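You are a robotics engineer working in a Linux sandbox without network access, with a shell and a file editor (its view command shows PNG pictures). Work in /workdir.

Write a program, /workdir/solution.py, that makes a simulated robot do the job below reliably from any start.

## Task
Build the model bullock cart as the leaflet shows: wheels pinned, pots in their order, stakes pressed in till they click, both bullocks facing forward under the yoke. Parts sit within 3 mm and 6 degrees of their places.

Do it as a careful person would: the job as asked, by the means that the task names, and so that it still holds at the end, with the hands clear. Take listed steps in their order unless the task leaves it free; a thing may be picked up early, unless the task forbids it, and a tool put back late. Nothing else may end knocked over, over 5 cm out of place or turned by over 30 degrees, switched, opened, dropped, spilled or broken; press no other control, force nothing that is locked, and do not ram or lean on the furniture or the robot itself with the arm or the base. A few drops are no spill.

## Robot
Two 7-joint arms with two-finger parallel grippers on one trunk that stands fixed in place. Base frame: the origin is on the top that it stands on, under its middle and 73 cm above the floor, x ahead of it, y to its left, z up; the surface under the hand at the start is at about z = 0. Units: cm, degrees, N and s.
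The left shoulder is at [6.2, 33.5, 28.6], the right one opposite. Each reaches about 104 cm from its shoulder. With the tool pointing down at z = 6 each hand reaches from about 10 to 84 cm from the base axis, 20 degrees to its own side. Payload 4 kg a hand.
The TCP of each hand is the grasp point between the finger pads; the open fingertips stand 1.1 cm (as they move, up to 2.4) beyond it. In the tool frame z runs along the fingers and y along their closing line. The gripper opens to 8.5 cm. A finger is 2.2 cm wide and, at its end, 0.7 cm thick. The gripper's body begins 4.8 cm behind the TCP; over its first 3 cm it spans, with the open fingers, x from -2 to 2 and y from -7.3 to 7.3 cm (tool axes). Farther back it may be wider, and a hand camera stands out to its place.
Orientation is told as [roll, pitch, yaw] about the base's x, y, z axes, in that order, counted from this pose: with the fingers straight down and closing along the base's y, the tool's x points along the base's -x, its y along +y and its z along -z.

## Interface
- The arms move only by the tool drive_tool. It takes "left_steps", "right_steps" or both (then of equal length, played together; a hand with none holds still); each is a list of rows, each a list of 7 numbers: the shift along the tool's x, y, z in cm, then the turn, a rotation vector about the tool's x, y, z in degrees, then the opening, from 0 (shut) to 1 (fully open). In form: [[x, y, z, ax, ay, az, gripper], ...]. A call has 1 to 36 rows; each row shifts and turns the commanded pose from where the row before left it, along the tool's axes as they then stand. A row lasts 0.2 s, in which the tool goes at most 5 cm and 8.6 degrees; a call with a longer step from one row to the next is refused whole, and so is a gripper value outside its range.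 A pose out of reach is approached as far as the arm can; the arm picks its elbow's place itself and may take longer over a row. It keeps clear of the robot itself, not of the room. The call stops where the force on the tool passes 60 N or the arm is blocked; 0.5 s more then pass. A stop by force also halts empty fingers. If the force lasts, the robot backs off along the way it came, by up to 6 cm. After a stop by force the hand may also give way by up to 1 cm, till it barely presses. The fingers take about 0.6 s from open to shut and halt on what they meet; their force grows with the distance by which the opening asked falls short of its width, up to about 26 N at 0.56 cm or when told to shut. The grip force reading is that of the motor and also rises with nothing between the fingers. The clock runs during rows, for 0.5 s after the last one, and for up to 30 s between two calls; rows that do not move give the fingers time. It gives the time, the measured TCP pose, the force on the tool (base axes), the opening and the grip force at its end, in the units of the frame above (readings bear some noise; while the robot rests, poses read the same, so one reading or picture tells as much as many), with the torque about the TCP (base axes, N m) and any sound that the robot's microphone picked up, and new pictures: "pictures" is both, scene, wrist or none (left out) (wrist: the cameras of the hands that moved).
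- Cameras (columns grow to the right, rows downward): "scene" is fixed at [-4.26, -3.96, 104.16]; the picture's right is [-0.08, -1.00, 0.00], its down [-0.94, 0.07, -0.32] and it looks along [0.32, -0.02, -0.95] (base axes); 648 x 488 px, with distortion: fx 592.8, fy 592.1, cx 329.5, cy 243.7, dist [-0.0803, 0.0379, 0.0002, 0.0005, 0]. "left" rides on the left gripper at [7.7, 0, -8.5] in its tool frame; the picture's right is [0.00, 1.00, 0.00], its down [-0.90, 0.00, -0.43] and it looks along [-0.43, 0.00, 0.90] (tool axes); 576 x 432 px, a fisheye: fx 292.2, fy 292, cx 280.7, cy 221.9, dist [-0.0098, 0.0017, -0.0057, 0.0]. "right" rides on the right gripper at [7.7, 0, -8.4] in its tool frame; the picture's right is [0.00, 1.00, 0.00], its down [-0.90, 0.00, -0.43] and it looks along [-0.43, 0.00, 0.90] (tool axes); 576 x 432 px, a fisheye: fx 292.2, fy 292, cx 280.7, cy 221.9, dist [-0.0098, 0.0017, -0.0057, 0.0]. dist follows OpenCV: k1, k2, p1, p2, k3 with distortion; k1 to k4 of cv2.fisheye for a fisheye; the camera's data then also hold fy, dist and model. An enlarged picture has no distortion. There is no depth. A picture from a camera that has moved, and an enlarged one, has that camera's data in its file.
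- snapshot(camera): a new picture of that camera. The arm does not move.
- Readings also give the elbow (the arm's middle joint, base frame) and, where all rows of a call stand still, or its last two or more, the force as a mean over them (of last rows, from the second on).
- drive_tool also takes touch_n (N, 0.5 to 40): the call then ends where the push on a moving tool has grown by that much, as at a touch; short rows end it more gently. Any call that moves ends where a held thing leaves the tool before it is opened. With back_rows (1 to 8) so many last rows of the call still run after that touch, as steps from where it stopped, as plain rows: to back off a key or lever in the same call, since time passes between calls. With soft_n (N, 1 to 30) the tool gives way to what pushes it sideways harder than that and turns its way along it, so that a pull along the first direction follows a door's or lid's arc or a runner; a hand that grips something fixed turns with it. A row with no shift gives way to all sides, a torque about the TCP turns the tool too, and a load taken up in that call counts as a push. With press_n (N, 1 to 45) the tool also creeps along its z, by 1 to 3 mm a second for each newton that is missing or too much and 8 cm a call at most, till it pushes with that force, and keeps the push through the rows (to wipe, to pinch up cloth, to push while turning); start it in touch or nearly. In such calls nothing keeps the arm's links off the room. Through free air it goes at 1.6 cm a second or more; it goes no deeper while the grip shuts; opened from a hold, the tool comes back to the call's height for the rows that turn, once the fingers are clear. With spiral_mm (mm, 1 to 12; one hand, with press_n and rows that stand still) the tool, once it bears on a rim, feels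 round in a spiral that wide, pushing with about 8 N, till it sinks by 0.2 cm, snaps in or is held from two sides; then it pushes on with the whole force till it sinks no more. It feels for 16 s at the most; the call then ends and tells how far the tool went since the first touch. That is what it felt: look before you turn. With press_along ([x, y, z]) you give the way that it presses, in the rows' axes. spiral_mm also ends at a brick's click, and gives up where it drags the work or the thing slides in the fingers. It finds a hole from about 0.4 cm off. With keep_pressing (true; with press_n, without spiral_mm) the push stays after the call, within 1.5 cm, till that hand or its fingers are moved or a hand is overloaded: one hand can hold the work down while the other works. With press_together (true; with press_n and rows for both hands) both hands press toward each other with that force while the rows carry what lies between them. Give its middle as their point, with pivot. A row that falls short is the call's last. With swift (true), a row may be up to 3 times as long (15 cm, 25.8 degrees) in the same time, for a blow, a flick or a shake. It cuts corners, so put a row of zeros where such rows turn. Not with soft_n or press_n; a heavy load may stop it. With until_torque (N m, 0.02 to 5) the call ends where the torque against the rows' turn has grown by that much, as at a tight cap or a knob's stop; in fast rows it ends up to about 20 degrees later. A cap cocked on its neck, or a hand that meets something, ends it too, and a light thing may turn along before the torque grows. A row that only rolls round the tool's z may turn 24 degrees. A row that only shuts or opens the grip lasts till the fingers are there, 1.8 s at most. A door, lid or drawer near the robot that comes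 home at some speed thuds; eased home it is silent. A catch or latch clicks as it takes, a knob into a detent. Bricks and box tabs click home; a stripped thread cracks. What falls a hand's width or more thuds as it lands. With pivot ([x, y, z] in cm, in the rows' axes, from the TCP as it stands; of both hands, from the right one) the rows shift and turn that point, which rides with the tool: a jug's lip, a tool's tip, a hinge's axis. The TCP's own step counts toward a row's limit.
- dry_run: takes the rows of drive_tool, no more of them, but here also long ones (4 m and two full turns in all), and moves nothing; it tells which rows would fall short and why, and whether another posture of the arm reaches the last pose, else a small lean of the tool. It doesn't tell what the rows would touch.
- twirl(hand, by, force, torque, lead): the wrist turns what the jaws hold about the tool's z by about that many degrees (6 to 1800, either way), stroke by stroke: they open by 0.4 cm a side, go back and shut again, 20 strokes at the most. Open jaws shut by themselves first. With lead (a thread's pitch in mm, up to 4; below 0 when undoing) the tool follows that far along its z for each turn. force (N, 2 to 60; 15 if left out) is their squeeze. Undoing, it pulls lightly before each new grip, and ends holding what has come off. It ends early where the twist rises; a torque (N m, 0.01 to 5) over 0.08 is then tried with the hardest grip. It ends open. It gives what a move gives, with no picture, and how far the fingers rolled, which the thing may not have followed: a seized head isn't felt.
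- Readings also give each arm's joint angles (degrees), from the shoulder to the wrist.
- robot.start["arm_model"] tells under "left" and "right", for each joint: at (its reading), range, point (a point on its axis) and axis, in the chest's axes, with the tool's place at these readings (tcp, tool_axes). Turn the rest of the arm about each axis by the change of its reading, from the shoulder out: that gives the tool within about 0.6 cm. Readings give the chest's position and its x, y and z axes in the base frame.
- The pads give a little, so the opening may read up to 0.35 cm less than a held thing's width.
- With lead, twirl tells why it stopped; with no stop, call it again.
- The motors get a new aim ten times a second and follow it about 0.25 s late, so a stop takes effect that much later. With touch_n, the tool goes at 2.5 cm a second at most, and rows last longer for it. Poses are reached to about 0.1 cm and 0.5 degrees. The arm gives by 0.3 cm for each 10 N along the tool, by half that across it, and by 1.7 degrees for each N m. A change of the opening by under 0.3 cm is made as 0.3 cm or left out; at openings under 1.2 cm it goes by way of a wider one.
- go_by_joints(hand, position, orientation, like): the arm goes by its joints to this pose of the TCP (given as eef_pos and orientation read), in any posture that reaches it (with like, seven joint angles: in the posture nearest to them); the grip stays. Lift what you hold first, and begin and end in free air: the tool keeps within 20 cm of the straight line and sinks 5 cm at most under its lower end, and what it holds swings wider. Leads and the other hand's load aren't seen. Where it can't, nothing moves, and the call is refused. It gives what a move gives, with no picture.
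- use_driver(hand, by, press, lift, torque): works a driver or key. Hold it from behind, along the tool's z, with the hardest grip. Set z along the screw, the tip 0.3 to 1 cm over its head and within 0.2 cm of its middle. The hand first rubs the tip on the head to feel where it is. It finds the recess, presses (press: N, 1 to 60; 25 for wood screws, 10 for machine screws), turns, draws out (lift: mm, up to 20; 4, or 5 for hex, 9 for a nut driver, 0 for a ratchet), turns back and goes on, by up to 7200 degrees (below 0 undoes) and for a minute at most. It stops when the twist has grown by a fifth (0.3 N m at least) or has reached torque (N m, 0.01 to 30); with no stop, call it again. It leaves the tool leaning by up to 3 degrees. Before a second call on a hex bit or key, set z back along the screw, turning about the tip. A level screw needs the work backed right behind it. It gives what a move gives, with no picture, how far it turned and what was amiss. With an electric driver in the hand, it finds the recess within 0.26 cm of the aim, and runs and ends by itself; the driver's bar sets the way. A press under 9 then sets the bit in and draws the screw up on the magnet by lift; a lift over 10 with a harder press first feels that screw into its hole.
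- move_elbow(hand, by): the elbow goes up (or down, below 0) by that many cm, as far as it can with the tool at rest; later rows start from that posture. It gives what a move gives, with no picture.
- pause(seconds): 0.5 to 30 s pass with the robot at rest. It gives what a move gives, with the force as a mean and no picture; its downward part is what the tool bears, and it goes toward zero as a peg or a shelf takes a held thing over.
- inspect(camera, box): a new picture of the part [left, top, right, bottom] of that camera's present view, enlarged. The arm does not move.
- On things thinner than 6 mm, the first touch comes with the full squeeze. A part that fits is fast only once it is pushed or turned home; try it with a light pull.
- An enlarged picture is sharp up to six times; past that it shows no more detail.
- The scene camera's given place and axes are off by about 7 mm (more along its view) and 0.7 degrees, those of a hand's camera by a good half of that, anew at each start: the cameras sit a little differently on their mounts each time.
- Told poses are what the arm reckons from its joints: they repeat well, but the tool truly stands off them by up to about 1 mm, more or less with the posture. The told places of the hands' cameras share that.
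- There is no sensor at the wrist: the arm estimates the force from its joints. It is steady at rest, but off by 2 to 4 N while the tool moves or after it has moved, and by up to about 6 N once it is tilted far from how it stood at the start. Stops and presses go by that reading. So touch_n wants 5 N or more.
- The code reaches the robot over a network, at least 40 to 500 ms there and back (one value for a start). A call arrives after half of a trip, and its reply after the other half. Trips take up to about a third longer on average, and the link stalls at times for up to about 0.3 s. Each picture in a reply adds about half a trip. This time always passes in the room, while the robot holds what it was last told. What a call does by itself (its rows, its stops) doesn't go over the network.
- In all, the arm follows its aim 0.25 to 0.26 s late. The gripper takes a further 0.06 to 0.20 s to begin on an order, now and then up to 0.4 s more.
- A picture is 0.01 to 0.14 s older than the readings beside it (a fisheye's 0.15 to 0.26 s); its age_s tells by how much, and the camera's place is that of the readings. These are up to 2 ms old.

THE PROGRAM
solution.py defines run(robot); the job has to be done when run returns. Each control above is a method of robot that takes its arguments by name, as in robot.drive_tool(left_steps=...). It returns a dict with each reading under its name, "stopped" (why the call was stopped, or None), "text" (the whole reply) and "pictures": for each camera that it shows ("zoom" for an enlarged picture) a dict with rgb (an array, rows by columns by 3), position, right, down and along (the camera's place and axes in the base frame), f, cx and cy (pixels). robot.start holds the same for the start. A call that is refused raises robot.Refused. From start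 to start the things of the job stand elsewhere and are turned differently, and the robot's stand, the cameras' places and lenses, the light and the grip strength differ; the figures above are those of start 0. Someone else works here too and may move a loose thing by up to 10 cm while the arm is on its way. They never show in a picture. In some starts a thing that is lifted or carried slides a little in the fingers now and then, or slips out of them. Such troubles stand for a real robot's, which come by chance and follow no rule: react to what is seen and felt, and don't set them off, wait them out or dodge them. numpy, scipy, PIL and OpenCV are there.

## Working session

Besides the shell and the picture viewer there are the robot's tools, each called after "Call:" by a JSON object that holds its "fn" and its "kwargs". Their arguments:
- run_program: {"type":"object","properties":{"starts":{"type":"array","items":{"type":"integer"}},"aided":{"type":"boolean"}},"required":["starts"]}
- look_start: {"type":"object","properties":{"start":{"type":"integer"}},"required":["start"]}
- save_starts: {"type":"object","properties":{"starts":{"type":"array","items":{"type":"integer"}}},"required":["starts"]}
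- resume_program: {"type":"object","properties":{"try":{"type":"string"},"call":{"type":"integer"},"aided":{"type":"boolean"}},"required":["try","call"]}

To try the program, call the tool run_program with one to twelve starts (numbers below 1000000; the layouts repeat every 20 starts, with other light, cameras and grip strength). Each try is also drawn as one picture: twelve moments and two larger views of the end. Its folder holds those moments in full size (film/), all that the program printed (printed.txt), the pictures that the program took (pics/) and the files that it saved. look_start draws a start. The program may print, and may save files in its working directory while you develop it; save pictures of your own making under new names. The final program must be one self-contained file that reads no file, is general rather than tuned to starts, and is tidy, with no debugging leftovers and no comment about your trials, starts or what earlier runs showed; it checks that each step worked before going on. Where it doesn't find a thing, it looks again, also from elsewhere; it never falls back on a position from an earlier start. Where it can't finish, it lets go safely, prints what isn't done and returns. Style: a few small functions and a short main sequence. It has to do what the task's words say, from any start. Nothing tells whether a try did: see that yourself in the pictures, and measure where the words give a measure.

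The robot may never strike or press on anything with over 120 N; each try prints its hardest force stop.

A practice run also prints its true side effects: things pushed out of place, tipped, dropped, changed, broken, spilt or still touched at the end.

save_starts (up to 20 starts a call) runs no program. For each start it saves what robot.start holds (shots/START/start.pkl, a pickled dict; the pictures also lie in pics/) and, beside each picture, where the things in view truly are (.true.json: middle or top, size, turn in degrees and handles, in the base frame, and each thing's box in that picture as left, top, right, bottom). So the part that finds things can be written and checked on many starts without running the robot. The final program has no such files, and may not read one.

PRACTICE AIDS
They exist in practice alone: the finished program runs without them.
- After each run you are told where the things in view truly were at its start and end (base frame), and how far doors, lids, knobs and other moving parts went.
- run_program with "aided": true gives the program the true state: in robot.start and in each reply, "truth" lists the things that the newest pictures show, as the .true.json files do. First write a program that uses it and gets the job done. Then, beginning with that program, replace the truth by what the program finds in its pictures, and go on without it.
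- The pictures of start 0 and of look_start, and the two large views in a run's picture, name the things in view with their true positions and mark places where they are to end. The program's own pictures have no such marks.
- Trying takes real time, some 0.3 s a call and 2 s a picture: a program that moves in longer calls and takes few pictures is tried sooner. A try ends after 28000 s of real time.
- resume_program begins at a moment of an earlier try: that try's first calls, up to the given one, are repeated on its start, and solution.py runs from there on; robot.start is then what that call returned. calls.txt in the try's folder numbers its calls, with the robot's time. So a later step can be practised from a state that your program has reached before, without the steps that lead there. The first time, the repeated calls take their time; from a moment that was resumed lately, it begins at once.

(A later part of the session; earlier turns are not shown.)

```bash
cd /workdir; cat src/h_plan.py src/i_site.py
```

```text
# ---------------------------------------------------------------- planning

ROOM = [column(5, 0, top).at(shift(x, y)) for x, y, top in ((6.2, 33.5, 35), (6.2, -33.5, 35), (0, 0, 100))]
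ROOM += box((-20, 120), (-99, 99), (-5, 0)).blocks
PLAY, RELEASE = 1.3, 0.8                                # how much wider than a thing the jaws open to take and to leave it
NOTHING = np.zeros((0, 3))


@dataclass(eq=False)
class Grip:
    """A way to hold a thing."""
    pose: np.ndarray                                    # of the tool, in the thing's frame
    width: float
    price: float = 0.0
    slant: bool = False                                 # whether the hand comes in along its fingers, not from above

    def backed(self, tool, gap):
        return tool @ shift(z=-gap) if self.slant else shift(z=gap) @ tool

    def turned(self, twin):
        return replace(self, pose=twin @ self.pose)


@dataclass
class Way:
    """A hand and a grip for a task, with the price of using them."""
    price: float = np.inf
    hand: Hand = None
    grip: Grip = None


def cheapest(ways):
    return min(ways, key=lambda way: way.price, default=Way())


@lru_cache(None)
def hand_points(width):
    """Points all over the hand at this opening, and the room that each of them wants."""
    blocks = hand_blocks(np.eye(4), width)
    points = [block.corners for block in blocks]
    for block in blocks:
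        for a, b in itertools.combinations(block.corners, 2):
            points.append(np.linspace(a, b, int(np.linalg.norm(b - a) / 0.3) + 2))
    points = np.vstack(points)
    behind = fingertip_z(width) - points[:, 2]
    cell = np.select([behind < 4, behind < 11], [0.45, 1.0], 2.5)[:, None]
    keep = np.unique(np.c_[np.floor(points / cell), cell], axis=0, return_index=True)[1]
    return points[keep], 0.08 + 0.06 * behind[keep]


def hand_clearance(tool, width, blocks):
    points, wants = hand_points(round(width, 1))
    return clearance(placed(tool, points), wants, blocks)


def strain(hand, tool):
    """A rough price of a tool pose: for its tilt, its reach, a camera facing the shoulder, and mishaps nearby."""
    outward = hand.arm.reach(tool)
    reach = np.linalg.norm(outward)
    twist = angle_between(tool[:3, 0] * [1, 1, 0], outward * [1, 1, 0])
    across = (hand.border - tool[1, 3]) * hand.sign
    excess = np.array([(29 - reach) / 3, (reach - 55) / 20, (across - 14) / 9, (13 - tool[0, 3]) / 2]).clip(0)
    mishaps = sum(alike(tool, pose, 6) for pose in hand.mishaps)
    return (angle_between(tool[:3, 2], -Z) / 35) ** 2 + (twist / 170) ** 4 + excess @ excess + mishaps


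def stance(hand, tools, stations, blocks):
    """The price and the index of the best of these tool poses, or (inf, None).

    stations(tool) lists where the hand must be free: (pose, opening, points that its camera should see from there).
    The arm must reach the first and the last."""
    best = (np.inf, None)
    for price, k in sorted((strain(hand, tool), k) for k, tool in enumerate(tools)):
        if price >= min(best[0], 9):
            break
        stops, spare = stations(tools[k]), 1.0
        for pose, width, _ in stops:
            spare = min(spare, hand_clearance(pose, width, blocks)) if spare > 0 else spare
        if spare > 0:
            price += 3 * max(0.2 - spare, 0) + 2.5 * sum(hidden(watched, (pose @ hand.mount)[:3, 3], blocks).mean()
                                                         for pose, _, watched in stops if len(watched))
            if price < best[0] and all(hand.arm.posture(stops[end][0]) is not None for end in (0, -1)):
                best = (price, k)
    return best


@lru_cache
def grips(kind, rescue=False):
    """The grips that suit a kind of thing, cheapest first."""
    found = []
    leans = range(-180, 180, 15) if rescue else range(-60, 61, 15)
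    for (rank, (place, width)), side, lean, bite, aside in itertools.product(
            enumerate(kind.rescues * rescue + kind.pinches), (0,) if kind.round else (0, 180), leans,
            (1.0, 0.7, 0.45, 0.15)[:3 + rescue], (0, -0.65, 0.65)):
        pose = place @ turn(Z, side) @ turn(Y, lean) @ shift(aside, 0, bite - fingertip_z(width))
        price = 0.6 * (1 - bite + abs(aside)) + (0.5 * rank if rescue else 0.7 * rank + (lean / 60) ** 2)
        repeats = kind.round and lean and abs(pose[2, 1]) > 0.99
        if not repeats and hand_clearance(pose, width + RELEASE, kind.shape.blocks) > 0:
            found.append(Grip(pose, width, price, rescue))
    return sorted(found, key=lambda grip: grip.price)


def taking(hand, thing, grip, blocks, twins=None):
    """The best way to take a thing with this grip or one of its twins."""
    coat, twins = thing.coat[::3, :3], twins or thing.kind.twins

    def stations(tool):
        return [(tool, grip.width + PLAY, NOTHING), (tool, grip.width + RELEASE, NOTHING),
                (grip.backed(tool, 2), grip.width + PLAY, NOTHING), (grip.backed(tool, 5), grip.width + PLAY, coat)]

    price, k = stance(hand, [thing.pose @ twin @ grip.pose for twin in twins], stations,
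                      blocks + thing.extra.at(thing.pose).blocks)
    return Way(price + grip.price, hand, grip.turned(twins[k or 0]))


def setting(hand, kind, home, grip, blocks):
    """The best way to bring a thing that is held with this grip to its home pose; the grip comes back as a twin."""
    start, coat = shift(*home[:3, 2] * (kind.entry + 0.5)), placed(home, kind.coat[::3, :3])
    free = coat[~inside(coat, blocks)]

    def stations(tool):
        return [(tool, grip.width, NOTHING), (tool, grip.width + RELEASE, free),
                (shift(z=3) @ tool, grip.width + RELEASE, NOTHING), ((tool + start @ tool) / 2, grip.width, NOTHING),
                (shift(z=4) @ start @ tool, grip.width, NOTHING), (start @ tool, grip.width, placed(start, free))]

    price, k = stance(hand, [home @ twin @ grip.pose for twin in kind.twins], stations, blocks)
    return Way(price, hand, grip.turned(kind.twins[k or 0]))


def direct_way(hands, thing, home, blocks):
    """The cheapest way to bring a thing home in one grip."""
    best = Way()
    for grip, hand in itertools.product(grips(thing.kind), hands):
        if grip.price + 0.3 < best.price:
            way = taking(hand, thing, grip, blocks)
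            if way.price < best.price:
                way.price += setting(hand, thing.kind, home, grip, blocks).price
                best = cheapest([best, way])
    return best


def apart(held, grip):
    """Whether one hand can come in with the grip while the other holds the thing, and that one then draw back."""
    return 40 < angle_between(held.pose[:3, 2], grip.pose[:3, 2]) < 140 and all(
        hand_clearance(mover.pose @ shift(z=-gap), mover.width + play, hand_blocks(other.pose, other.width)) > 0.05
        for mover, other, play in ((grip, held, PLAY), (held, grip, RELEASE)) for gap in (0, 2.5))


def meetings(giver, held, grip):
    """Poses of a thing at which the hand that holds it and the one that takes it slant down from their own sides."""
    down, across = (unit(held.pose[:3, 2] + sign * grip.pose[:3, 2]) for sign in (1, -1))
    axes = np.array([giver.sign * X, -giver.sign * Y, -Z]).T @ np.array([np.cross(across, down), across, down])
    return [shift(x, 0, z) @ turn(Z, heading) @ frame(axes=axes)
            for z in (17, 22, 28) for x in (26, 32) for heading in (0, -20, 20)]


def handover(giver, taker, kind, held, home, blocks):
    """How the other hand can take a held thing over and bring it home: its way, and the thing's pose meanwhile."""
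    best, place = Way(), None
    for grip in grips(kind):
        if grip.price >= best.price - 4:
            break
        twins = [twin for twin in kind.twins[::1 + 2 * kind.round] if apart(held, grip.turned(twin))]
        price = setting(taker, kind, home, grip, blocks).price if twins else np.inf
        options = [(strain(giver, pose @ held.pose) + strain(taker, pose @ twin @ grip.pose) + pose[2, 3] / 30, pose, twin)
                   for twin in twins if price < np.inf for pose in meetings(giver, held, grip.turned(twin))]
        for _, pose, twin in sorted(options, key=lambda option: option[0])[:12]:
            tool = pose @ held.pose
            way = taking(taker, Thing(kind, pose), replace(grip, slant=True), blocks + hand_blocks(tool, held.width), [twin])
            way.price += price + stance(giver, [tool], lambda at: [(at @ shift(z=-gap), held.width + RELEASE, NOTHING)
                                                                   for gap in (0, 5)], blocks)[0]
            if way.price < best.price:
                best, place = way, pose
    return best, place


def rescue_way(hands, thing, home, blocks):
    """The cheapest way to lift a thing so that the other hand can take it over and bring it home. Failing that,
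    and at a high price, a way to lift it at all. In a tight spot the fingers may brush past what stands there."""
    kind, tried = thing.kind, []
    for near in (blocks, [block.slimmed(0.25) for block in blocks]):
        ways = [taking(hand, thing, grip, near) for grip in grips(kind, True) + grips(kind) for hand in hands]
        if cheapest(ways).price < 5:
            break
    for way in sorted((way for way in ways if way.price < np.inf), key=lambda way: way.price):
        if not any(other.hand is way.hand and alike(other.grip.pose, way.grip.pose, 0.7) for other in tried):
            tried.append(way)
            if handover(way.hand, hands[way.hand is hands[0]], kind, way.grip, home, blocks)[1] is not None:
                return way
    return cheapest(replace(way, price=way.price + 6) for way in tried)


def route(hand, goal, blocks, floor):
    """Poses from over the hand to over the goal: the joints turn evenly, and all stays clear and above the floor."""
    posture = hand.arm.posture(goal)
    if posture is None:
        raise NoWay(f"the {hand.side} hand cannot reach {goal[:3, 3].round(1)}")
    distance = np.linalg.norm(goal[:3, 3] - hand.pose[:3, 3])
    shares = np.linspace(0, 1, int(max(np.abs(posture - hand.angles).max() / 7, distance / 2.4)) + 2)
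    path = [hand.arm.forward(hand.angles + (posture - hand.angles) * share)[0] for share in shares]
    first, last = step_between(path[0], hand.pose), step_between(path[-1], goal)
    path = [nudged(pose, first + (last - first) * share) for pose, share in zip(path, shares)]
    points = np.vstack([hand_points(round(width, 1))[0] for width in (hand.width, hand.span if hand.load else hand.opening)]
                       + [placed(hand.load.pose, hand.load.kind.shape.points[::5]) if hand.load else NOTHING])

    def lift_for(cloud):
        for room, lift in itertools.product((1.2, 0.1), max(floor - cloud[:, 2].min(), 0) + np.arange(0, 26, 1.0)):
            if clearance(cloud + lift * Z, room, blocks) > 0:
                return lift
        raise NoWay(f"the {hand.side} hand has no free way to {goal[:3, 3].round(1)}")

    lifts = [lift_for(placed(pose, points)) for pose in path]
    return [shift(z=lift) @ pose for lift, pose in zip(maximum_filter(lifts, 5), path)]


# ---------------------------------------------------------------- the work place

def downward(x, y, z, heading=0.0):
    return shift(x, y, z) @ turn(Z, heading) @ FINGERS_DOWN


class Site:
    """The two hands, and what is known of the things around them."""

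    def __init__(self, robot):
        readings = dict(robot.start)
        self.hands = [Hand(robot, side, readings) for side in ("left", "right")]
        self.busy = None                                # the hand that is out over the work
        self.cart = self.leaflet = None
        self.fixed, self.loose, self.built = list(ROOM), [], []
        self.unsure, self.lost_at = False, self.middle  # whether something has just gone wrong, and where

    @property
    def middle(self):
        return placed(self.cart.pose, (8.5, 0, 0)) if self.cart else np.array([30.0, 0, 0])

    def blocks(self, *but):
        things = [thing for thing in (self.cart, self.leaflet, *self.loose) if thing and thing not in but]
        return self.fixed + [block for thing in things for block in thing.blocks]

    def other(self, hand):
        return self.hands[hand is self.hands[0]]

    def home(self, seat):
        return self.cart.pose @ seat.pose

    def gap(self, seat, thing):
        """How far a thing stands out of this seat; infinite if it is not in it."""
        x, y, z = (inverse(self.home(seat)) @ thing.pose)[:3, 3]
        return z if thing.kind is seat.kind and np.hypot(x, y) < 0.6 and -0.5 < z < seat.kind.entry + 0.5 else np.inf

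    def model(self, seats):
        """The cart with the parts of these seats on it."""
        parts = (seat.kind.shape.plain(0.5 if seat.kind is STAKE else 0.2).at(seat.pose) for seat in seats)
        return replace(self.cart, extra=together(parts))

    def record(self, seats):
        self.built, self.cart = seats, self.model(seats)

    def hover(self, hand, goal):
        """Takes the hand to a safe height over the goal, with the other hand out of the way."""
        if self.busy not in (None, hand):
            self.park(self.busy)
        self.busy, hand.goal = hand, goal
        path = route(hand, goal, self.blocks() + self.other(hand).blocks, 4 if hand.load else 10.5)
        hand.move(path[0])
        hand.raise_elbow()
        hand.move(*path[1:])
        if not alike(hand.pose, path[-1], 3):
            raise NoWay(f"the {hand.side} hand did not get to {goal[:3, 3].round(1)}")

    def go(self, hand, goal):
        self.hover(hand, goal)
        hand.move(goal)

    def park(self, hand):
        berth = downward(29, hand.border + 38 * hand.sign, 45, 180)
        try:
            self.hover(hand, berth)
        except NoWay:
            hand.swing(berth)
        self.busy = None

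    def pick(self, hands, tools, stations):
        """The hand that can best take one of these tool poses, and that pose."""
        options = [(*stance(hand, tools, stations, self.blocks()), hand) for hand in hands]
        _, k, hand = min(options, key=lambda option: option[0] + 0.7 * (option[2] is not self.busy))
        if k is None:
            raise NoWay(f"no hand has room at {tools[0][:3, 3].round(1)}")
        return hand, tools[k]

    def view_from(self, hands, tools, watched=NOTHING):
        """A picture from the best of these tool poses, in a list that is empty if no hand can get there."""
        try:
            hand, tool = self.pick(hands, tools, lambda at: [(at, FULL_WIDTH, watched)])
            hand.opening = hand.opening if hand.load else FULL_WIDTH
            self.go(hand, tool)
        except NoWay:
            return []
        return [hand.look()]

    def views_of(self, point, headings=(0, 120, 240), hands=None):
        """Pictures of a place from several sides."""
        return [view for heading in headings for view in self.view_from(hands or self.hands, [
            shift(*point) @ turn(Z, heading + aside) @ turn(Y, lean) @ downward(-3, 0, distance)
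            for distance in (16, 23) for aside in (0, -30, 30) for lean in (0, -20, 20)], np.array([point]))]

    def first_look(self):
        """Finds the cart and the leaflet from high above, and each camera's colour cast from the bare wood."""
        carts, leaflets = [], []
        for x, spread in ((38, 26), (30, 18), (42, 34), (46, 18)):
            for hand in self.hands:
                hand.swing(shift(x, spread * hand.sign - 8, 35) @ turn(Y, 14) @ FINGERS_DOWN)
                view = hand.look()
                hand.tint = view.tint = np.median(view.rgb[30:230, 130:450], axis=(0, 1))
                carts += Survey([view]).find(CART.rests()[0], 1, [], SURE)
                leaflets += Survey([view]).find(LEAFLET.rests()[0], 1, [], SURE)
            if carts and leaflets:
                self.cart, self.leaflet = carts[0], leaflets[0]
                self.hands[0].border = self.hands[1].border = self.middle[1]
                return
        raise Trouble("the cart and its leaflet are not both in sight")

    def calibrate(self, hand):
        """Finds how the camera sits on the hand, from the finger pads and three views of the cart."""
        x, y = self.cart.pose[:2, 3]
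        views = [view for dx, dy, heading in ((-5, 0, 180), (0, 5, 90), (3, 0, 0))
                 for view in self.view_from([hand], [downward(x + dx, y + dy, z, heading) for z in (20, 26)])]
        sights = [(view, CART.shape, hiders_for(view, [])) for view in views] + [(views[0], gripper_shape(hand.width), [])]

        def relate(x):
            mount, cart = nudged(hand.mount, x[:6]), nudged(self.cart.pose, x[6:12])
            tools = [nudged(view.tool, error) for view, error in zip(views, x[12:].reshape(-1, 6))]
            return [(tool @ mount, cart) for tool in tools] + [(mount, np.eye(4))]

        leeway, guess = [0.4] * 6 + [1, 1, 0.01, 0.1, 0.1, 3] + [0.045] * 6 * len(views), self.cart.pose
        for widest in (1.2, 2.0, 0.8, 1.6, 3.0):
            hand.mount = MOUNT
            for count, reach in ((len(views), widest), (len(views), 0.6), (len(sights), 0.25)):
                x, agreement = align(sights[:count], relate, leeway, reach)
                hand.mount, self.cart.pose = nudged(hand.mount, x[:6]), nudged(self.cart.pose, x[6:12])
            if agreement > 0.75 and np.abs(x[12:]).max() < 0.15:
                return [View(view.picture, view.tool, hand.mount, view.width, view.tint) for view in views]
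            if agreement < 0.5:
                self.cart.pose = guess
        raise Trouble(f"the {hand.side} camera could not be calibrated")

    def take_stock(self, views):
        """Finds the loose parts, their racks, and the trays on either side of the cart."""
        x, y, _ = self.middle
        for hand, (dx, dy) in itertools.product(self.hands[::-1], ((-5, 22), (3, 30), (-5, 38))):
            views += self.view_from([hand], [downward(x + dx, y + hand.sign * dy, 24, h) for h in range(0, 360, 45)])
        survey = Survey(views)
        self.leaflet, = survey.find(LEAFLET.rests()[0], 1, [], SURE) or [self.leaflet]
        for kind, count in KIT.items():
            self.loose += survey.find(kind.rests()[0], count, self.blocks())
        racks = [thing.extra.at(thing.pose).corners() for thing in self.loose if thing.extra.blocks]
        self.fixed += [Block(np.vstack([near for near in racks if np.abs(near.mean(0) - rack.mean(0)).max() < 5
                                        and abs(near.max(0)[2] - rack.max(0)[2]) < 0.2])) for rack in racks]
        for side in SIDES:
            points = [placed(thing.pose, thing.shape.corners()) for thing in self.loose if (thing.pose[1, 3] - y) * side > 0]
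            if len(points) > 4:
                middle, size, heading = cv2.minAreaRect(np.float32(np.vstack(points)[:, :2]))
                guess = Thing(TRAY, shift(*middle) @ turn(Z, heading + 90 * (size[0] < size[1])))
                tray = fit(views, guess, self.blocks())[1]
                bound = box((-20, 120), (-5, 5), (0, 100)).at(shift(y=tray.pose[1, 3] + 29 * side))
                self.fixed += tray.blocks + bound.blocks

    def read_leaflet(self):
        """The order of the pots, from rear to front."""
        for y, heading in ((-7, 0), (-7, 40), (7, 0), (0, -40)):
            for view in self.views_of(placed(self.leaflet.pose @ LEAFLET_SLOPE, (5, y, 0.2)), [heading]):
                if order := read_pot_order(view, self.leaflet):
                    return order
        raise Trouble("the order of the pots cannot be read from the leaflet")

    def check_cart(self, views, hiders=()):
        """Fits the cart to these views anew. Returns whether it was seen about where it stood."""
        x, y = self.cart.pose[:2, 3]
        heading = np.degrees(np.arctan2(self.cart.pose[1, 0], self.cart.pose[0, 0]))
        level = replace(self.cart, pose=shift(x, y) @ turn(Z, heading))
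        mark, cart = fit(views, level, self.blocks(self.cart) + list(hiders), ON_TABLE, 0.3)
        self.cart = cart if mark > 0.23 else self.cart
        return mark > 0.23

    def find_cart(self, hands):
        """Looks at the cart from all sides, and searches for it if it has been moved. Returns the views."""
        views = []
        for x in (0, 15):
            views += self.views_of(placed(self.cart.pose, (x, 0, DECK_Z)), hands=hands)
        if not self.check_cart(views):
            self.cart, = Survey(views).find(replace(self.cart, pose=np.eye(4)), 1, []) or [self.cart]
            if not self.check_cart(views):
                raise Trouble("the cart is not in sight")
        return views

    def review(self, *next_seats):
        """Looks the model over: strikes from the record each part that is not seen in its place, and notes as loose
        what stands in such a seat or in the next one, however deep."""
        views = self.find_cart(self.hands)

        def sight(seat, gap=0.0):
            blocks = self.blocks(self.cart) + self.model([other for other in self.built if other is not seat]).blocks
            return fit(views, Thing(seat.kind, self.home(seat) @ shift(z=gap), stray=True), blocks, SEATED, 0.3)

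        vacant = [seat for seat in self.built if sight(seat)[0] < STILL_THERE]
        self.record([seat for seat in self.built if seat not in vacant])
        for seat in filter(None, (*vacant, *next_seats)):
            self.loose = [thing for thing in self.loose if self.gap(seat, thing) == np.inf]
            mark, part = max((sight(seat, gap) for gap in np.arange(0, seat.kind.entry + 0.1, 0.25)), key=lambda pair: pair[0])
            self.loose += [part] * bool(mark > FOUND)

    def seek(self, kind, near):
        """Searches for a stray part: around the place where it was last, then all over the table."""
        known = [self.leaflet, *self.loose] + [Thing(seat.kind, self.home(seat)) for seat in self.built]
        spots = [np.array([x, self.middle[1] + y]) for x in (19, 39) for y in range(-40, 41, 20)]
        for spot in [near[:2]] + sorted(spots, key=lambda spot: np.linalg.norm(spot - near[:2])):
            views = []
            for heading in (0, 60, 0):
                views = views[-3:] + self.views_of((*spot, 2), heading + np.array([0, 120, 240]))
                thing, agreeing = Survey(views, known, spot).find_stray(kind, self.blocks()) if views else (None, 0)
                if thing is None:
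                    break
                spot, before = thing.coat[:, :2].mean(0), spot
                if agreeing > 1 and np.linalg.norm(spot - before) < 5:
                    return replace(thing, stray=True)
        raise Trouble(f"a {kind.name} is nowhere to be seen")

    def open_spots(self):
        """Points on the table or in a tray that have much room around them."""
        x, y, _ = self.middle
        spots = np.array(list(itertools.product(np.arange(12, x + 12, 2), y + np.arange(-38, 39, 2), [1.0])))
        walls = [block for block in self.blocks() if block.corners[:, 2].max() > 1]
        room = np.min([block.distance(spots) for block in walls], axis=0)
        spots[:, 2] = TRAY_Z * inside(spots * [1, 1, 0.3], self.fixed)
        return spots[room > min(0.8 * room.max(), 5.5)]
```

```bash
cd /workdir; cat src/j_work.py; cat dev/wrap.py dev/mk.py dev/lib.py
```

```text
# ---------------------------------------------------------------- the work

GOOD_LEAN, MOST_LEAN = 4.8, 5.7                         # of a linchpin


@dataclass(eq=False)
class Seat:
    """A part's place, in the cart's frame."""
    kind: Kind
    pose: np.ndarray


def seats_for(pot_order):
    """All places, in the order of the leaflet's steps."""
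    return ([Seat(WHEEL, shift(0, side * WHEEL_Y, AXLE_Z) @ turn(X, -90 * side)) for side in SIDES]
            + [Seat(PIN, shift(0, side * PIN_Y, AXLE_Z + 0.6)) for side in SIDES]
            + [Seat(POTS[paint], shift(x, 0, DECK_Z - 0.8)) for paint, x in zip(pot_order, WELL_XS)]
            + [Seat(STAKE, shift(x, side * STAKE_Y, DECK_Z)) for side in SIDES for x in STAKE_XS]
            + [Seat(RAIL, shift(0, side * STAKE_Y, DECK_Z + 3.3)) for side in SIDES]
            + [Seat(BULLOCK, shift(BULLOCK_X, side * BULLOCK_Y, BOARD_Z)) for side in SIDES]
            + [Seat(YOKE, shift(YOKE_X, 0, POLE_Z) @ turn(Z, 90))])


def push_out(site, thing):
    """Pushes a fallen part toward open ground with the shut fingers, if there is room for them behind it."""
    points = placed(thing.pose, thing.kind.shape.points[::3])
    middle = points.mean(0)
    walls = [block for block in site.blocks() if block.corners[:, 2].max() > middle[2]]
    tracks = [np.outer(np.arange(length + 1), placed(spin, X)) for spin in SPINS for length in (2, 4, 7, 11)]
    free = [track for track in tracks if clearance(np.vstack(points + track[1:, None]), 0, walls) > -0.15]
    for track in sorted(free, key=lambda track: 0.02 * len(track) - clearance(points + track[-1], 2, walls))[:24]:
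        way = track[1]
        behind = middle + way * (((points - middle) @ way).min() - 1.4)
        tools = [shift(*behind + aside * np.cross(way, Z)) @ spin @ turn(Y, lean) @ downward(0, 0, fingertip_z(0) - 0.1)
                 for aside in (0, -0.6, 0.6) for spin in SPINS[::2] for lean in (0, 30)]
        try:
            hand, tool = site.pick(site.hands, tools, lambda at: [(shift(*step) @ at, 0, NOTHING) for step in (3 * Z, *track)])
        except NoWay:
            continue
        hand.open_to(0)
        site.go(hand, shift(z=2) @ tool)
        hand.move(tool, shift(*track[-1]) @ tool, stride=0.4, touch_n=8)
        hand.move(shift(z=2) @ hand.pose, stride=0.5)
        return


def choose(site, seat):
    """Which part to take for a seat, and in what way. A stray part comes first, then the farthest one."""
    things = sorted((thing for thing in site.loose if thing.kind is seat.kind), key=lambda thing: -thing.pose[0, 3])
    if len(things) + sum(done.kind is seat.kind for done in site.built) < KIT[seat.kind]:
        site.loose.append(site.seek(seat.kind, site.lost_at))
        things.append(site.loose[-1])
    best, chosen = Way(), None
    for stray in (True, False):
        for (planner, enough), thing in itertools.product(((direct_way, 1.2), (rescue_way, 3.5)), things):
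            if thing.stray == stray and best.price > enough:
                way = planner(site.hands, thing, site.home(seat), site.blocks(thing))
                if way.price < best.price:
                    best, chosen = way, thing
        if chosen:
            return chosen, best
    site.loose.remove(things[-1])
    site.unsure, site.lost_at = True, things[-1].pose[:3, 3]
    if not things[-1].extra.blocks and things[-1].stray:
        push_out(site, things[-1])
    raise Trouble(f"there was no way to take the {seat.kind.name}")


def close_in(hand, goal, grip, name):
    """Brings the open jaws around a thing, feeling for anything in their way."""
    hand.move(grip.backed(goal, 2))
    if hand.move(goal, stride=0.5, touch_n=9):
        if np.linalg.norm(hand.pose[:3, 3] - goal[:3, 3]) > 0.4:
            raise Trouble(f"the fingers met something beside the {name}")
        hand.move(grip.backed(hand.pose, 0.3))


def shut_on(hand, thing, grip):
    """Shuts the jaws, which draw the thing onto their middle, and notes where it then sits between them."""
    hand.open_to(0)
    if abs(hand.width - grip.width) > min(0.4, grip.width / 2):
        hand.open_to(grip.width + PLAY)
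        raise Trouble(f"the jaws did not shut on the {thing.kind.name}")
    off_centre = step_between(inverse(grip.pose), inverse(hand.pose) @ thing.pose)
    hand.load, hand.span = Thing(thing.kind, nudged(inverse(grip.pose), off_centre * [1, 0, 1, 0, 1, 0])), grip.width


def grasp(hand, thing, grip, blocks, leeway):
    """From a little way off: looks at the thing, closes in, sees that it is still there and takes it."""
    mark, thing = refit([hand.look()], thing, blocks, leeway)
    if mark > STILL_THERE:
        close_in(hand, thing.pose @ grip.pose, grip, thing.kind.name)
        mark, seen = refit([hand.look()], thing, blocks, leeway)
        if mark > STILL_THERE and np.linalg.norm(step_between(thing.pose, seen.pose)[:3]) < 0.5:
            return shut_on(hand, thing, grip)
    raise Trouble(f"the {thing.kind.name} is not where it was")


def check_load(site, hand, margin=1.3):
    """Fits the held thing to an enlarged picture. It counts as slid or turned if it then fits better by the margin."""
    load, to_tool = hand.load, inverse(hand.pose)
    view = hand.look(placed(hand.held.pose, load.kind.shape.corners()))
    views = [View(view.picture, np.eye(4), hand.mount, view.width, view.tint)]
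    blocks = [block.at(to_tool) for block in site.cart.blocks]
    mark, hand.load = fit(views, load, blocks, UNMOVED, 0.15, CREDIT)
    for slide in (0, 0.3, 0.6):
        guess = replace(load, pose=shift(*(-slide * view.tool[2, :3] * [1, 0, 1])) @ load.pose)
        better, slid = fit(views, guess, blocks, SLID, 0.3, CREDIT)
        if better > margin * mark:
            mark, hand.load = better / margin, slid


def grip_of(hand):
    return Grip(inverse(hand.load.pose), hand.span)


def pass_over(site, giver, seat):
    """Hands the held part to the other hand, which takes it so that it can go into its seat. Returns that hand."""
    taker = site.other(giver)
    way, place = handover(giver, taker, seat.kind, grip_of(giver), site.home(seat), site.blocks())
    if place is None:
        raise Trouble(f"the {seat.kind.name} cannot be handed over")
    site.go(giver, place @ grip_of(giver).pose)
    check_load(site, giver)
    site.busy, taker.opening = None, way.grip.width + PLAY
    site.go(taker, way.grip.backed(giver.held.pose @ way.grip.pose, 5))
    grasp(taker, giver.held, way.grip, hand_blocks(giver.pose, giver.width), OFFERED)
    giver.load = None
    giver.open_to(giver.span + RELEASE)
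    giver.move(giver.pose @ shift(z=-6), stride=1.0)
    site.busy = giver
    site.park(giver)
    check_load(site, taker)
    return taker


def way_out(site, thing):
    """The sideways step that brings a thing out from under the cart's deck, axle or pole, if it lies there."""
    points = placed(thing.pose, thing.kind.shape.points[::3])
    above = np.vstack([points + z * Z for z in np.arange(2, 10, 0.7)])
    if clearance(above, 0, site.cart.blocks) > -0.15:
        return np.zeros(3)
    swept, blocks = np.vstack([points + 0.3 * Z, above]), site.blocks()
    return max((placed(spin, length * X) for length in (1, 2, 3) for spin in SPINS[::2]),
               key=lambda step: min(clearance(swept + step, 0, blocks), 0.3) - 0.08 * np.linalg.norm(step))


def fetch(site, seat):
    """Picks up a part for the seat. Returns the hand that holds it, ready to go in."""
    thing, way = choose(site, seat)
    hand, grip = way.hand, way.grip
    hand.opening = grip.width + PLAY
    site.go(hand, grip.backed(thing.pose @ grip.pose, 5))
    site.loose.remove(thing)
    grasp(hand, thing, grip, site.blocks(), AT_REST)
    if site.gap(seat, thing) < np.inf:
        hand.move(shift(*site.home(seat)[:3, 2] * (seat.kind.entry + 0.5 - site.gap(seat, thing))) @ hand.pose, stride=0.5)
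    elif thing.stray:
        hand.move(shift(*way_out(site, hand.held) + 0.2 * Z) @ hand.pose, stride=0.4, touch_n=12)
    hand.move(grip.backed(hand.pose, 4), stride=1.0)
    check_load(site, hand)
    if grip.slant or setting(hand, seat.kind, site.home(seat), grip_of(hand), site.blocks()).price == np.inf:
        return pass_over(site, hand, seat)
    return hand


def insert(site, hand, seat):
    """Carries the held part to its seat and slides it in; where it meets the rim, it tries a little aside.
    A wheel is made to bear down on its axle: one that lifts the light cart pushes it along."""
    kind, sag = seat.kind, shift(z=-0.15 * (seat.kind is WHEEL))
    twin = setting(hand, kind, site.home(seat), grip_of(hand), site.blocks()).grip.pose @ hand.load.pose

    def tool(gap, aside=np.eye(4)):
        return site.home(seat) @ aside @ shift(z=gap) @ twin @ inverse(hand.load.pose)

    def gap():
        return (inverse(site.home(seat)) @ hand.held.pose @ inverse(twin))[2, 3]

    def see_cart():
        return site.check_cart([hand.look()], hand.held.blocks)

    def approach():
        site.hover(hand, shift(z=2) @ tool(kind.entry + 0.5))
        check_load(site, hand)
        if not see_cart():
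            site.find_cart([hand])
            site.hover(hand, tool(kind.entry + 0.5))

    approach()
    for attempt in range(9):
        aside = turn(Z, 137 * attempt) @ shift(0.16 * (attempt > 2)) @ turn(Z, -137 * attempt)
        hand.move(tool(kind.entry + 0.5), stride=1.5)
        check_load(site, hand, 1.1 if attempt or kind is WHEEL else 1.3)
        if not see_cart():
            approach()
            hand.move(tool(kind.entry + 0.5), stride=1.5)
        hand.move(tool(kind.entry + 0.2, aside))
        hand.move(tool(kind.entry - 0.8 if kind is WHEEL else -0.1, aside), stride=0.25, touch_n=8)
        if kind is WHEEL:
            see_cart()
        if 0.15 < gap() < kind.entry - 0.4:
            hand.move(sag @ tool(gap(), aside), sag @ tool(-0.2, aside), stride=0.25, touch_n=12)
            see_cart()
        if gap() < min(0.25 + 0.15 * attempt, kind.entry - 0.4):
            return
    hand.move(tool(kind.entry + 0.5), stride=1.5)
    raise Trouble(f"the {kind.name} does not go in")


def seen_in(site, hand, seat, leeway=SEATED):
    """The pose of a part that stands in its seat, by an enlarged picture."""
    if not site.check_cart([hand.look()], Thing(seat.kind, site.home(seat)).blocks):
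        raise Trouble("the cart is not where it was")
    part = Thing(seat.kind, site.home(seat))
    mark, seen = refit([hand.look(placed(part.pose, seat.kind.shape.corners()))], part, site.blocks(), leeway)
    if mark < STILL_THERE:
        raise Trouble(f"the {seat.kind.name} is not seen in its place")
    return seen.pose


def let_go(site, hand, seat):
    """Stops pushing, opens the jaws, sees that the part sits right and draws back."""
    hand.move(hand.pose)
    hand.load = None
    hand.open_to(hand.span + RELEASE)
    if np.linalg.norm(seen_in(site, hand, seat)[:3, 3] - site.home(seat)[:3, 3]) > 0.3:
        raise Trouble(f"the {seat.kind.name} does not sit right")
    hand.move(shift(z=5) @ hand.pose, stride=1.5)


def set_upright(site, seat, limit):
    """A linchpin topples across the axle till its shank meets the hole's wall: the less, the nearer it stood to
    the hole's middle. While it leans by more than the limit, the jaws stand it there anew."""
    head = PIN.pinches[0][1]
    base = site.home(seat) @ shift(z=0.1) @ turn(Z, -90 * np.sign(seat.pose[1, 3])) @ FINGERS_DOWN
    tools = [base @ turn(Y, lean) @ shift(0.55, 0, -fingertip_z(head)) for lean in (0, -7, -15)]
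    hand, tool = site.pick(site.hands, tools, lambda at: [(shift(z=z) @ at, head + PLAY, NOTHING) for z in (0, 3)])
    hand.opening, across, bias = head + PLAY, tool[:3, 1], 0.0
    site.go(hand, shift(z=2) @ tool)
    hand.move(tool)
    for allowed in np.linspace(limit, MOST_LEAN, 30):
        pin = seen_in(site, hand, seat, TOPPLED)
        lean = np.degrees(pin[:3, 2] @ across)
        if abs(lean) < allowed:
            hand.move(shift(z=5) @ hand.pose, stride=1.5)
            return
        bias -= 0.012 * np.sign(lean)
        middle = placed(pin, (0, 0, -1.2)) @ across + 0.082 * np.sign(lean) + bias
        for _ in range(8):
            if abs(middle - hand.pose[:3, 3] @ across) > 0.02:
                hand.move(tool @ shift(y=middle - tool[:3, 3] @ across))
        hand.open_to(head + 0.04)
        hand.open_to(head + PLAY)
    raise Trouble("the linchpin does not stand upright")


def press_home(site, seat):
    """Presses a stake down with a fingertip, in small steps that keep it over the stake, until it clicks."""
    top = site.home(seat) @ shift(z=4.6 + fingertip_z(0))
    tools = [top @ spin @ FINGERS_DOWN @ shift(y=0.25) for spin in SPINS]
    hand, tool = site.pick(site.hands, tools, lambda at: [(shift(z=z) @ at, 0, NOTHING) for z in (0, 3)])
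    hand.open_to(0)
    site.go(hand, shift(z=0.6) @ tool)
    hand.move(shift(z=-0.3) @ tool, stride=0.25, touch_n=8)

    def bear(depth):
        hand.move(shift(z=hand.pose[2, 3] - tool[2, 3] - depth) @ tool)

    while "snap" not in hand.heard and hand.push < 48 and hand.pose[2, 3] > tool[2, 3] - 0.5:
        bear(0.2)
    while hand.push > 12:
        bear(-0.3)
    hand.move(shift(z=5) @ tool, stride=1.5)
    if "snap" not in hand.heard:
        raise Trouble("the stake did not click")


def fill(site, seat):
    """Builds one part in, unless an earlier attempt has left it there, and sees that it holds."""
    there = [thing for thing in site.loose if site.gap(seat, thing) < 0.25]
    if there:
        site.loose.remove(there[0])
    else:
        hand = fetch(site, seat)
        insert(site, hand, seat)
        let_go(site, hand, seat)
    if seat.kind is PIN:
        set_upright(site, seat, GOOD_LEAN)
    if seat.kind is STAKE and not any("snap" in hand.heard for hand in site.hands):
        press_home(site, seat)
    site.record(site.built + [seat])


def put_down(site, hand):
    """Lays the held thing down in the open, in the way that leaves the hand most upright."""
    kind, to_tool = hand.load.kind, inverse(hand.load.pose)
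    lie = min((pose @ twin for pose in (kind.stored, *kind.fallen) for twin in kind.twins),
              key=lambda pose: (pose @ to_tool)[2, 2])
    points = placed(lie, kind.shape.points)
    lie = shift(*-points[:, :2].mean(0), -points[:, 2].min()) @ lie
    tools = [shift(*spot) @ spin @ lie @ to_tool for spot in site.open_spots() for spin in SPINS[::6]]
    _, tool = site.pick([hand], tools, lambda at: [(shift(z=z) @ at, hand.span + PLAY, NOTHING) for z in (0.2, 3)])
    site.go(hand, shift(z=3) @ tool)
    hand.move(tool, stride=0.5, touch_n=7)
    hand.load, site.lost_at = None, tool[:3, 3]
    hand.open_to(hand.span + PLAY)


def free_hands(site):
    """Puts down what the hands hold, and draws them back from the work."""
    for hand in sorted(site.hands, key=lambda hand: hand.load is not None):
        if hand.load:
            put_down(site, hand)
        if hand is site.busy:
            hand.move(hand.pose @ shift(z=-5), stride=1.5)
< truncated lines 318-365 >
...     build(site, seats)
    except Trouble as trouble:
        left = ", ".join(seat.kind.name for seat in seats if seat not in site.built) or "all parts"
        print(f"Not finished: {trouble}. Not built in: {left}.")
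    try:
        free_hands(site)
    except Trouble as trouble:
        print(f"The hands could not be cleared: {trouble}.")


# ---- development wrapper (not part of the final program)
import pickle as _pk, time as _time, traceback as _tb
np.set_printoptions(precision=2, suppress=True, linewidth=200)
class _Spy:
    def __init__(s, robot):
        s._r = robot; s.start = robot.start; s.Refused = robot.Refused; s.n = 0; s.ids = {}; s.truth = robot.start.get('truth')
        s.f = open('replies.pkl', 'wb'); _pk.dump(dict(robot.start), s.f)
    def __getattr__(s, name):
        def call(**a):
            r = getattr(s._r, name)(**a); s.n += 1
            _pk.dump((name, a, dict(r)), s.f); s.f.flush()
            if r.get('truth'): s.truth = r['truth']
            for p in (r.get('pictures') or {}).values(): s.ids[id(p)] = s.n
            side = 'left' if 'left_steps' in a else 'right' if 'right_steps' in a else a.get('hand') or a.get('camera')
            heard = [l for l in r['text'].splitlines() if l.startswith('heard')]
            if name == 'drive_tool':
                o = {k: v for k, v in a.items() if not k.endswith('steps')}
                _log(f"   #{s.n} {side[0]} {len(a[side+'_steps'])}r", o or '', np.array(r[side+'_eef_pos']), np.array(r[side+'_orientation']), 'F', np.array(r[side+'_ft_force']), 'w', r[side+'_width'], (r['stopped'] or '')[:60], *heard)
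            else: _log(f"   #{s.n} {name} {side}", r.get('stopped') or '', *heard)
            return r
        return call
_LOG = []
def _log(*a):
    if not _LOG: _LOG.append(open('log.txt', 'w'))
    print(*a, file=_LOG[0], flush=True)
def _wrap(name, show):
    f = globals()[name]
    def g(*a, **k):
        r = f(*a, **k); show(r, *a, **k); return r
    globals()[name] = g
_FITS = []
def _show_fit(r, views, thing, blocks, *a, **k):
    if _QUIET: return
    _log(f"  fit {thing.kind.name} mark {r[0]:.2f} at", r[1].pose[:3, 3], 'step', step_between(thing.pose, r[1].pose))
    if not _FITS: _FITS.append(open('fits.pkl', 'wb'))
    _pk.dump(dict(call=_SPY[0].n, kind=thing.kind.name, views=[(_SPY[0].ids.get(id(v.picture)), v.tool, v.pose, v.width, v.tint) for v in views], before=thing.pose, after=r[1].pose, mark=r[0],
                  extra=[b.corners for b in thing.extra.blocks], blocks=[np.float32(b.corners) for b in blocks], args=a), _FITS[0]); _FITS[0].flush()
_wrap('fit', _show_fit)
_QUIET = []
_CFG = globals().get('_CFG', {})
_fit1 = fit
_MARKS = []
def fit(*a, **k):
    r = _fit1(*a, **k); _MARKS.append((round(float(r[0]), 2), r[1].pose[:3, 3].round(1).tolist())); return r
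_find0 = Survey.find
def _find(self, rest, count, *a, **k):
    _QUIET.append(1); t = _time.time(); _MARKS.clear(); r = _find0(self, rest, count, *a, **k); _QUIET.pop()
    _log('  stock', rest.kind.name, 'got', [(x.pose[:3, 3].round(1).tolist(), x.pose[:3, 2].round(2).tolist()) for x in r][:2], 'marks', [m for m, _ in sorted(_MARKS, reverse=True)[:8]], '%.1fs' % (_time.time() - t)); return r
Survey.find = _find
_stray0 = Survey.find_stray
def _stray(self, kind, blocks):
    _QUIET.append(1); t = _time.time(); _MARKS.clear(); x, n = _stray0(self, kind, blocks); _QUIET.pop()
    _log('  find', kind.name, 'got', [(x.pose[:3, 3].round(1).tolist(), x.pose[:3, 2].round(2).tolist(), n)] if x else [], 'marks', [m for m, _ in sorted(_MARKS[:60], reverse=True)[:8]], '%.1fs' % (_time.time() - t)); return x, n
Survey.find_stray = _stray
def _timed(name, show):
    f = globals()[name]
    def g(*a, **k):
        t = _time.time(); r = f(*a, **k); _log('  ' + name, show(r), '%.1fs' % (_time.time() - t)); return r
    globals()[name] = g
_way = lambda w: '%.2f %s w%.2f' % (w.price, w.hand.side[0], w.grip.width) if w.hand else 'none'
_timed('direct_way', _way); _timed('rescue_way', _way); _timed('handover', lambda r: _way(r[0]) + ' %s' % (r[1][:3, 3] if r[1] is not None else '')); _timed('read_pot_order', str)
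_SEATS, _NOW = [], {}
_KINDS = {k.name: k for k in KIT}
def _save(site, tag):
    s = dict(tag=tag, call=_SPY[0].n + _CFG.get('offset', 0), hands=[(h.mount, h.tint, h.opening, h.span, None, h.mishaps, h.load and (h.load.kind.name, h.load.pose)) for h in site.hands],
             busy=site.busy and site.busy.side, cart=site.cart.pose, leaflet=site.leaflet.pose, fixed=[b.corners for b in site.fixed],
             loose=[(t.kind.name, t.pose, bool(t.extra.blocks), t.stray) for t in site.loose], built=[_SEATS.index(x) for x in site.built], unsure=site.unsure, lost_at=site.lost_at,
             arm_model=_SPY[0].start['arm_model'], lens={k: {**v, 'rgb': v['rgb'].shape} for k, v in _SPY[0].start['pictures'].items()})
    with open('states.pkl', 'ab') as f: _pk.dump(s, f)
def _restore(robot, s):
    robot.start = dict(robot.start); robot.start['arm_model'] = s['arm_model']
    robot.start['pictures'] = {k: {**v, 'rgb': np.zeros(v['rgb'], np.uint8)} for k, v in s['lens'].items()}
    site = Site(robot)
    for h, v in zip(site.hands, s['hands']):
        h.mount, h.tint, h.opening, h.span, _, h.mishaps, load = v
        h.load = load and Thing(_KINDS[load[0]], load[1])
        if h.side == s['busy']: site.busy = h
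    site.cart, site.leaflet, site.fixed = Thing(CART, s['cart']), Thing(LEAFLET, s['leaflet']), [Block(c) for c in s['fixed']]
    site.loose = [Thing(_KINDS[n], p, _KINDS[n].rack if r else Shape(), *st) for n, p, r, *st in s['loose']]
    for h in site.hands: h.border = site.middle[1]; h.goal = h.pose
    seats = seats_for(('orange', 'purple', 'teal')); _SEATS[:] = seats
    site.record([seats[i] for i in s['built']]); site.unsure, site.lost_at = s['unsure'], s['lost_at']
    return site, seats
class _Stop(Exception): pass
_fill0 = fill
def fill(site, seat):
    i = _SEATS.index(seat)
    if i > _CFG.get('stop', 99): raise _Stop('stopped before seat %d' % i)
    _NOW['seat'] = i; _save(site, 'fill %d' % i)
    _log('== fill', i, seat.kind.name, seat.pose[:3, 3], 'call', _SPY[0].n)
    try: return _fill0(site, seat)
    except Trouble as e:
        _log('!! trouble', i, e, 'call', _SPY[0].n, [f.name for f in _tb.extract_tb(e.__traceback__)][2:6]); raise
_free0 = free_hands
def free_hands(site):
    if site.unsure: _save(site, 'free')
    _log('== free', 'call', _SPY[0].n); return _free0(site)
_build0 = build
def build(site, seats):
    _SEATS[:] = seats
    while True:
        try: return _build0(site, [seats[i] for i in _CFG['only']] if 'only' in _CFG else _SEATS if not _CFG.get('skip') else [s for s in seats if s not in _NOW.get('skipped', [])])
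        except Trouble as e:
            if not _CFG.get('skip') or len(_NOW.get('skipped', [])) > 3: raise
            _log('!! SKIPPED', _NOW['seat'], e); site.unsure = True
            _NOW.setdefault('skipped', []).extend(s for s in seats if s.kind is seats[_NOW['seat']].kind and s not in site.built)
_up0 = set_upright
def set_upright(site, seat, limit): return _up0(site, seat, _CFG.get('limit', limit))
_hover0 = Site.hover
def _hover(self, hand, goal):
    i = _NOW.get('seat')
    if hand.load and i in _CFG.get('drops', ()) and i not in _NOW.setdefault('dropped', []):
        _NOW['dropped'].append(i)
        if 'rng' not in _NOW: _NOW['rng'] = np.random.default_rng(int(abs(self.cart.pose[0, 3]) * 1000) + _CFG.get('seed', 0))
        path = route(hand, goal, self.blocks() + self.other(hand).blocks, 4); hand.move(path[0])
        k = int(_NOW['rng'].uniform(0.0, 1.0) * len(path)); fine = [nudged(a, step_between(a, b) * f) for a, b in zip([hand.pose] + path, path) for n in [int(max(np.linalg.norm(step_between(a, b)[:3]) / 3, np.linalg.norm(step_between(a, b)[3:]) / 7.5)) + 1] for f in np.arange(1, n + 1) / n]; poses = (fine + [path[-1]] * 3)[:k + 3][:36]
        rows = [[*map(float, step_between(np.eye(4), inverse(a) @ b)), 0.0 if j < len(poses) - 3 else (hand.span + 1.2) / 8.5] for j, (a, b) in enumerate(zip([hand.pose] + poses, poses))]
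        _log('!! test drop', i, k, len(path)); hand.order('drive_tool', **{hand.side + '_steps': rows}); hand.open_to(0)
    return _hover0(self, hand, goal)
Site.hover = _hover
_run0, _SPY = run, []
def print(*a, file=None, **k):
    import builtins
    if file is None: _log('>>', *a)
    if file is not None or not str(a[0]).startswith('Trying') or not _CFG.get('drops'): builtins.print(*a, file=file, **k)
def run(robot):
    _SPY[:] = [_Spy(robot)]
    try:
        if 'state' in _CFG:
            site, seats = _restore(_SPY[0], _CFG['state']); build(site, seats); free_hands(site)
        else: _run0(_SPY[0])
    except Exception:
        _log(_tb.format_exc()); print(_tb.format_exc().splitlines()[-1])
    _SPY[0].snapshot(camera='scene')
# usage: mk.py [key=value ...] [from=run:tag[:index]]   builds a dev solution.py
import sys,pickle,base64,glob,subprocess
cfg={}
def states(run):
    f=open(sorted(glob.glob(f'/workdir/runs/{run}*/states.pkl'))[-1],'rb'); out=[]
    while True:
        try: out.append(pickle.load(f))
        except EOFError: return out
for a in sys.argv[1:]:
    k,v=a.split('=',1)
    if k=='from':
        run,call=v.split(':'); s=[s for s in states(run) if str(s['call'])==call or s['tag']==call.replace('_',' ')][0]
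        cfg['state']=s; cfg['offset']=s['call']; print('resume',run,s['tag'],'call',s['call'])
    else: cfg[k]=eval(v)
open('/tmp/cfg.py','w').write('\n\nimport pickle as _p, base64 as _b\n_CFG = _p.loads(_b.b64decode(%r))\n'%base64.b64encode(pickle.dumps(cfg)))
subprocess.run(['/workdir/build.sh','/tmp/cfg.py','/workdir/dev/wrap.py'])
import sys,glob,pickle,time,json
sys.path.insert(0,'/workdir'); sys.path.insert(0,'/workdir/dev')
src=''.join(open(f).read() for f in sorted(glob.glob('/workdir/src/[a-z]_*.py')))
exec(compile(src,'src','exec'))
from mos import mosaic
np.set_printoptions(precision=2,suppress=True,linewidth=170)
def bgr(v): return cv2.cvtColor(np.clip(v.rgb,0,255).astype(np.uint8),cv2.COLOR_RGB2BGR)
def rot(i): return cv2.rotate(i,cv2.ROTATE_180)
def survey_log(n):
    f=sorted(glob.glob(f'/workdir/runs/00[789]_start{n}/log.pkl'))[-1]
    return pickle.load(open(f,'rb'))
def view_of(e,mount=MOUNT): return View(e['pic'],e['tool'],mount,e['width'])
def draw(v,shape,pose,im=None,k=2,col=(0,255,0),hiders=()):
    if im is None: im=cv2.resize(bgr(v),None,fx=k,fy=k,interpolation=cv2.INTER_CUBIC)
    o=Outline(v,shape,pose,hiders)
    for p in o.pixels: cv2.circle(im,tuple(np.round(((p+0.5)*k-0.5)*8).astype(int)),6,col,-1,cv2.LINE_AA,3)
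    return im
SH=dict(cart=cart_shape(),wheel=wheel_shape(),pin=pin_shape(),stake=stake_shape(),rail=bar_shape(14.4,(-6,0,6),'blue'),yoke=bar_shape(11.6,(0,),'red'),bullock=bullock_shape(),**{c+' pot':pot_shape(c) for c in('orange','purple','teal')})
def truth_parts(truth):
    out=[];seen=set()
    for t in truth:
        key=(t['name'],tuple(np.round(t['centre'],0)))
        if key in seen: continue
        seen.add(key)
        n=t['name']; P=shift(*t['centre'])@turn(Z,t['yaw'])
        if n=='cart body': out.append(('cart',shift(*t['centre'][:2],0.04)@turn(Z,t['yaw'])@shift(-8.5)))
        elif n=='cart wheel': out.append(('wheel',P@turn(X,90)))
        elif n=='brass linchpin': out.append(('pin',P@shift(z=0.2)))
        elif n=='side rail': out.append(('rail',P@shift(z=-0.5)))
        elif n=='red yoke': out.append(('yoke',P@turn(Z,90)@shift(z=-0.5)))
        elif n=='toy bullock': out.append(('bullock',P@shift(-1.9,0,-4.5)))
        elif n.endswith('pot'): out.append((n,P@shift(z=-2.5)))
        elif n=='yellow stake': out.append(('stake',P@shift(z=-2.0)))
    st=sorted([p for k,p in out if k=='stake'],key=lambda p:p[0,3])
    if len(st)==3:
        d=unit(st[2][:3,3]-st[0][:3,3])*4.4
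        out+=[('stake',shift(*(d*k))@st[2]) for k in(1,2,3)]
    return out
def mounts():
    return pickle.load(open('/workdir/dev/mounts.pkl','rb'))

KIND={'cart':CART,'wheel':WHEEL,'pin':PIN,'stake':STAKE,'rail':RAIL,'yoke':YOKE,'bullock':BULLOCK,**{c+' pot':POTS[c] for c in POTS}}
def views_of(n,tags,nominal=False):
    L=survey_log(n); M=mounts(); out=[]
    for t in tags:
        s=L[t]['side']; o=L['overL' if s=='left' else 'overR']
        tint=np.median(np.float32(o['pic']['rgb'][30:230,130:450]).reshape(-1,3),0)
        out.append(View(L[t]['pic'],L[t]['tool'],MOUNT if nominal else M[n,s],L[t]['width'],tint))
    return out
def err(kind,P,T):
    e=[step_between(T@s,P) for s in kind.twins]
    e=min(e,key=lambda e:np.linalg.norm(e[3:])+10*np.linalg.norm(e[:3]))
    if len(kind.twins)>=24: e[3:]-=T[:3,2]*(e[3:]@T[:3,2])
    return e
def old_view(r,tag):
    L=pickle.load(open(f'/workdir/runs/{r}_start0/log.pkl','rb')); e=[e for e in L if e['tag']==tag][0]; s=e['hand']
    rd=e['read']; tool=frame(rd[s+'_eef_pos'],Rotation.from_euler('xyz',rd[s+'_orientation'],degrees=True).as_matrix())@FINGERS_DOWN
    o=survey_log(0)['overL' if s=='left' else 'overR']
    return View(e['pic'],tool,mounts()[0,s],rd[s+'_width'],np.median(np.float32(o['pic']['rgb'][30:230,130:450]).reshape(-1,3),0))
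def replies(run):
    f=open(sorted(glob.glob(f'/workdir/runs/{run}*/replies.pkl'))[-1],'rb'); out=[('start',{},pickle.load(f))]
    while True:
        try: n,a,r=pickle.load(f)
        except (EOFError,pickle.UnpicklingError): return out
        out.append((n,a,{**{k:v for k,v in out[-1][2].items() if k.startswith(('left_','right_'))},**r}))
def tool_of(r,s): return frame(r[s+'_eef_pos'],Rotation.from_euler('xyz',r[s+'_orientation'],degrees=True).as_matrix())@FINGERS_DOWN
def fits(run):
    f=open(sorted(glob.glob(f'/workdir/runs/{run}*/fits.pkl'))[-1],'rb'); out=[]
    while True:
        try: out.append(pickle.load(f))
        except (EOFError,pickle.UnpicklingError): return out
BYNAME={k.name:k for k in [CART,LEAFLET,*KIT]}
def fit_views(R,F):
    return [View(list(R[i][2]['pictures'].values())[0],tool,inverse(tool)@pose,w,tint) for i,tool,pose,w,tint in F['views']]
def fit_blocks(F): return [Block(c) for c in F['blocks']]
def fit_thing(F,key='before'): return Thing(BYNAME[F['kind']],F[key],Shape(blocks=[Block(c) for c in F['extra']]))
class Rb: pass
def load_state(run,tag):
    f=open(sorted(glob.glob(f'/workdir/runs/{run}*/states.pkl'))[-1],'rb')
    while True:
        s=pickle.load(f)
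        if s['tag']==tag or s['call']==tag: return s
def site_at(run,tag):
    s=load_state(run,tag); rb=Rb(); rb.start=pickle.load(open(sorted(glob.glob(f'/workdir/runs/{run}*/replies.pkl'))[-1],'rb')); rb.start['arm_model']=s['arm_model']; site=Site(rb)
    site.cart=Thing(CART,s['cart']); site.leaflet=Thing(LEAFLET,s['leaflet']); site.fixed=[Block(c) for c in s['fixed']]
    site.loose=[Thing(BYNAME[n],p,BYNAME[n].rack if r else Shape(),*st) for n,p,r,*st in s['loose']]
    for h in site.hands: h.border=site.middle[1]
    seats=seats_for(('orange','purple','teal')); site.record([seats[i] for i in s['built']])
    return site,seats
```

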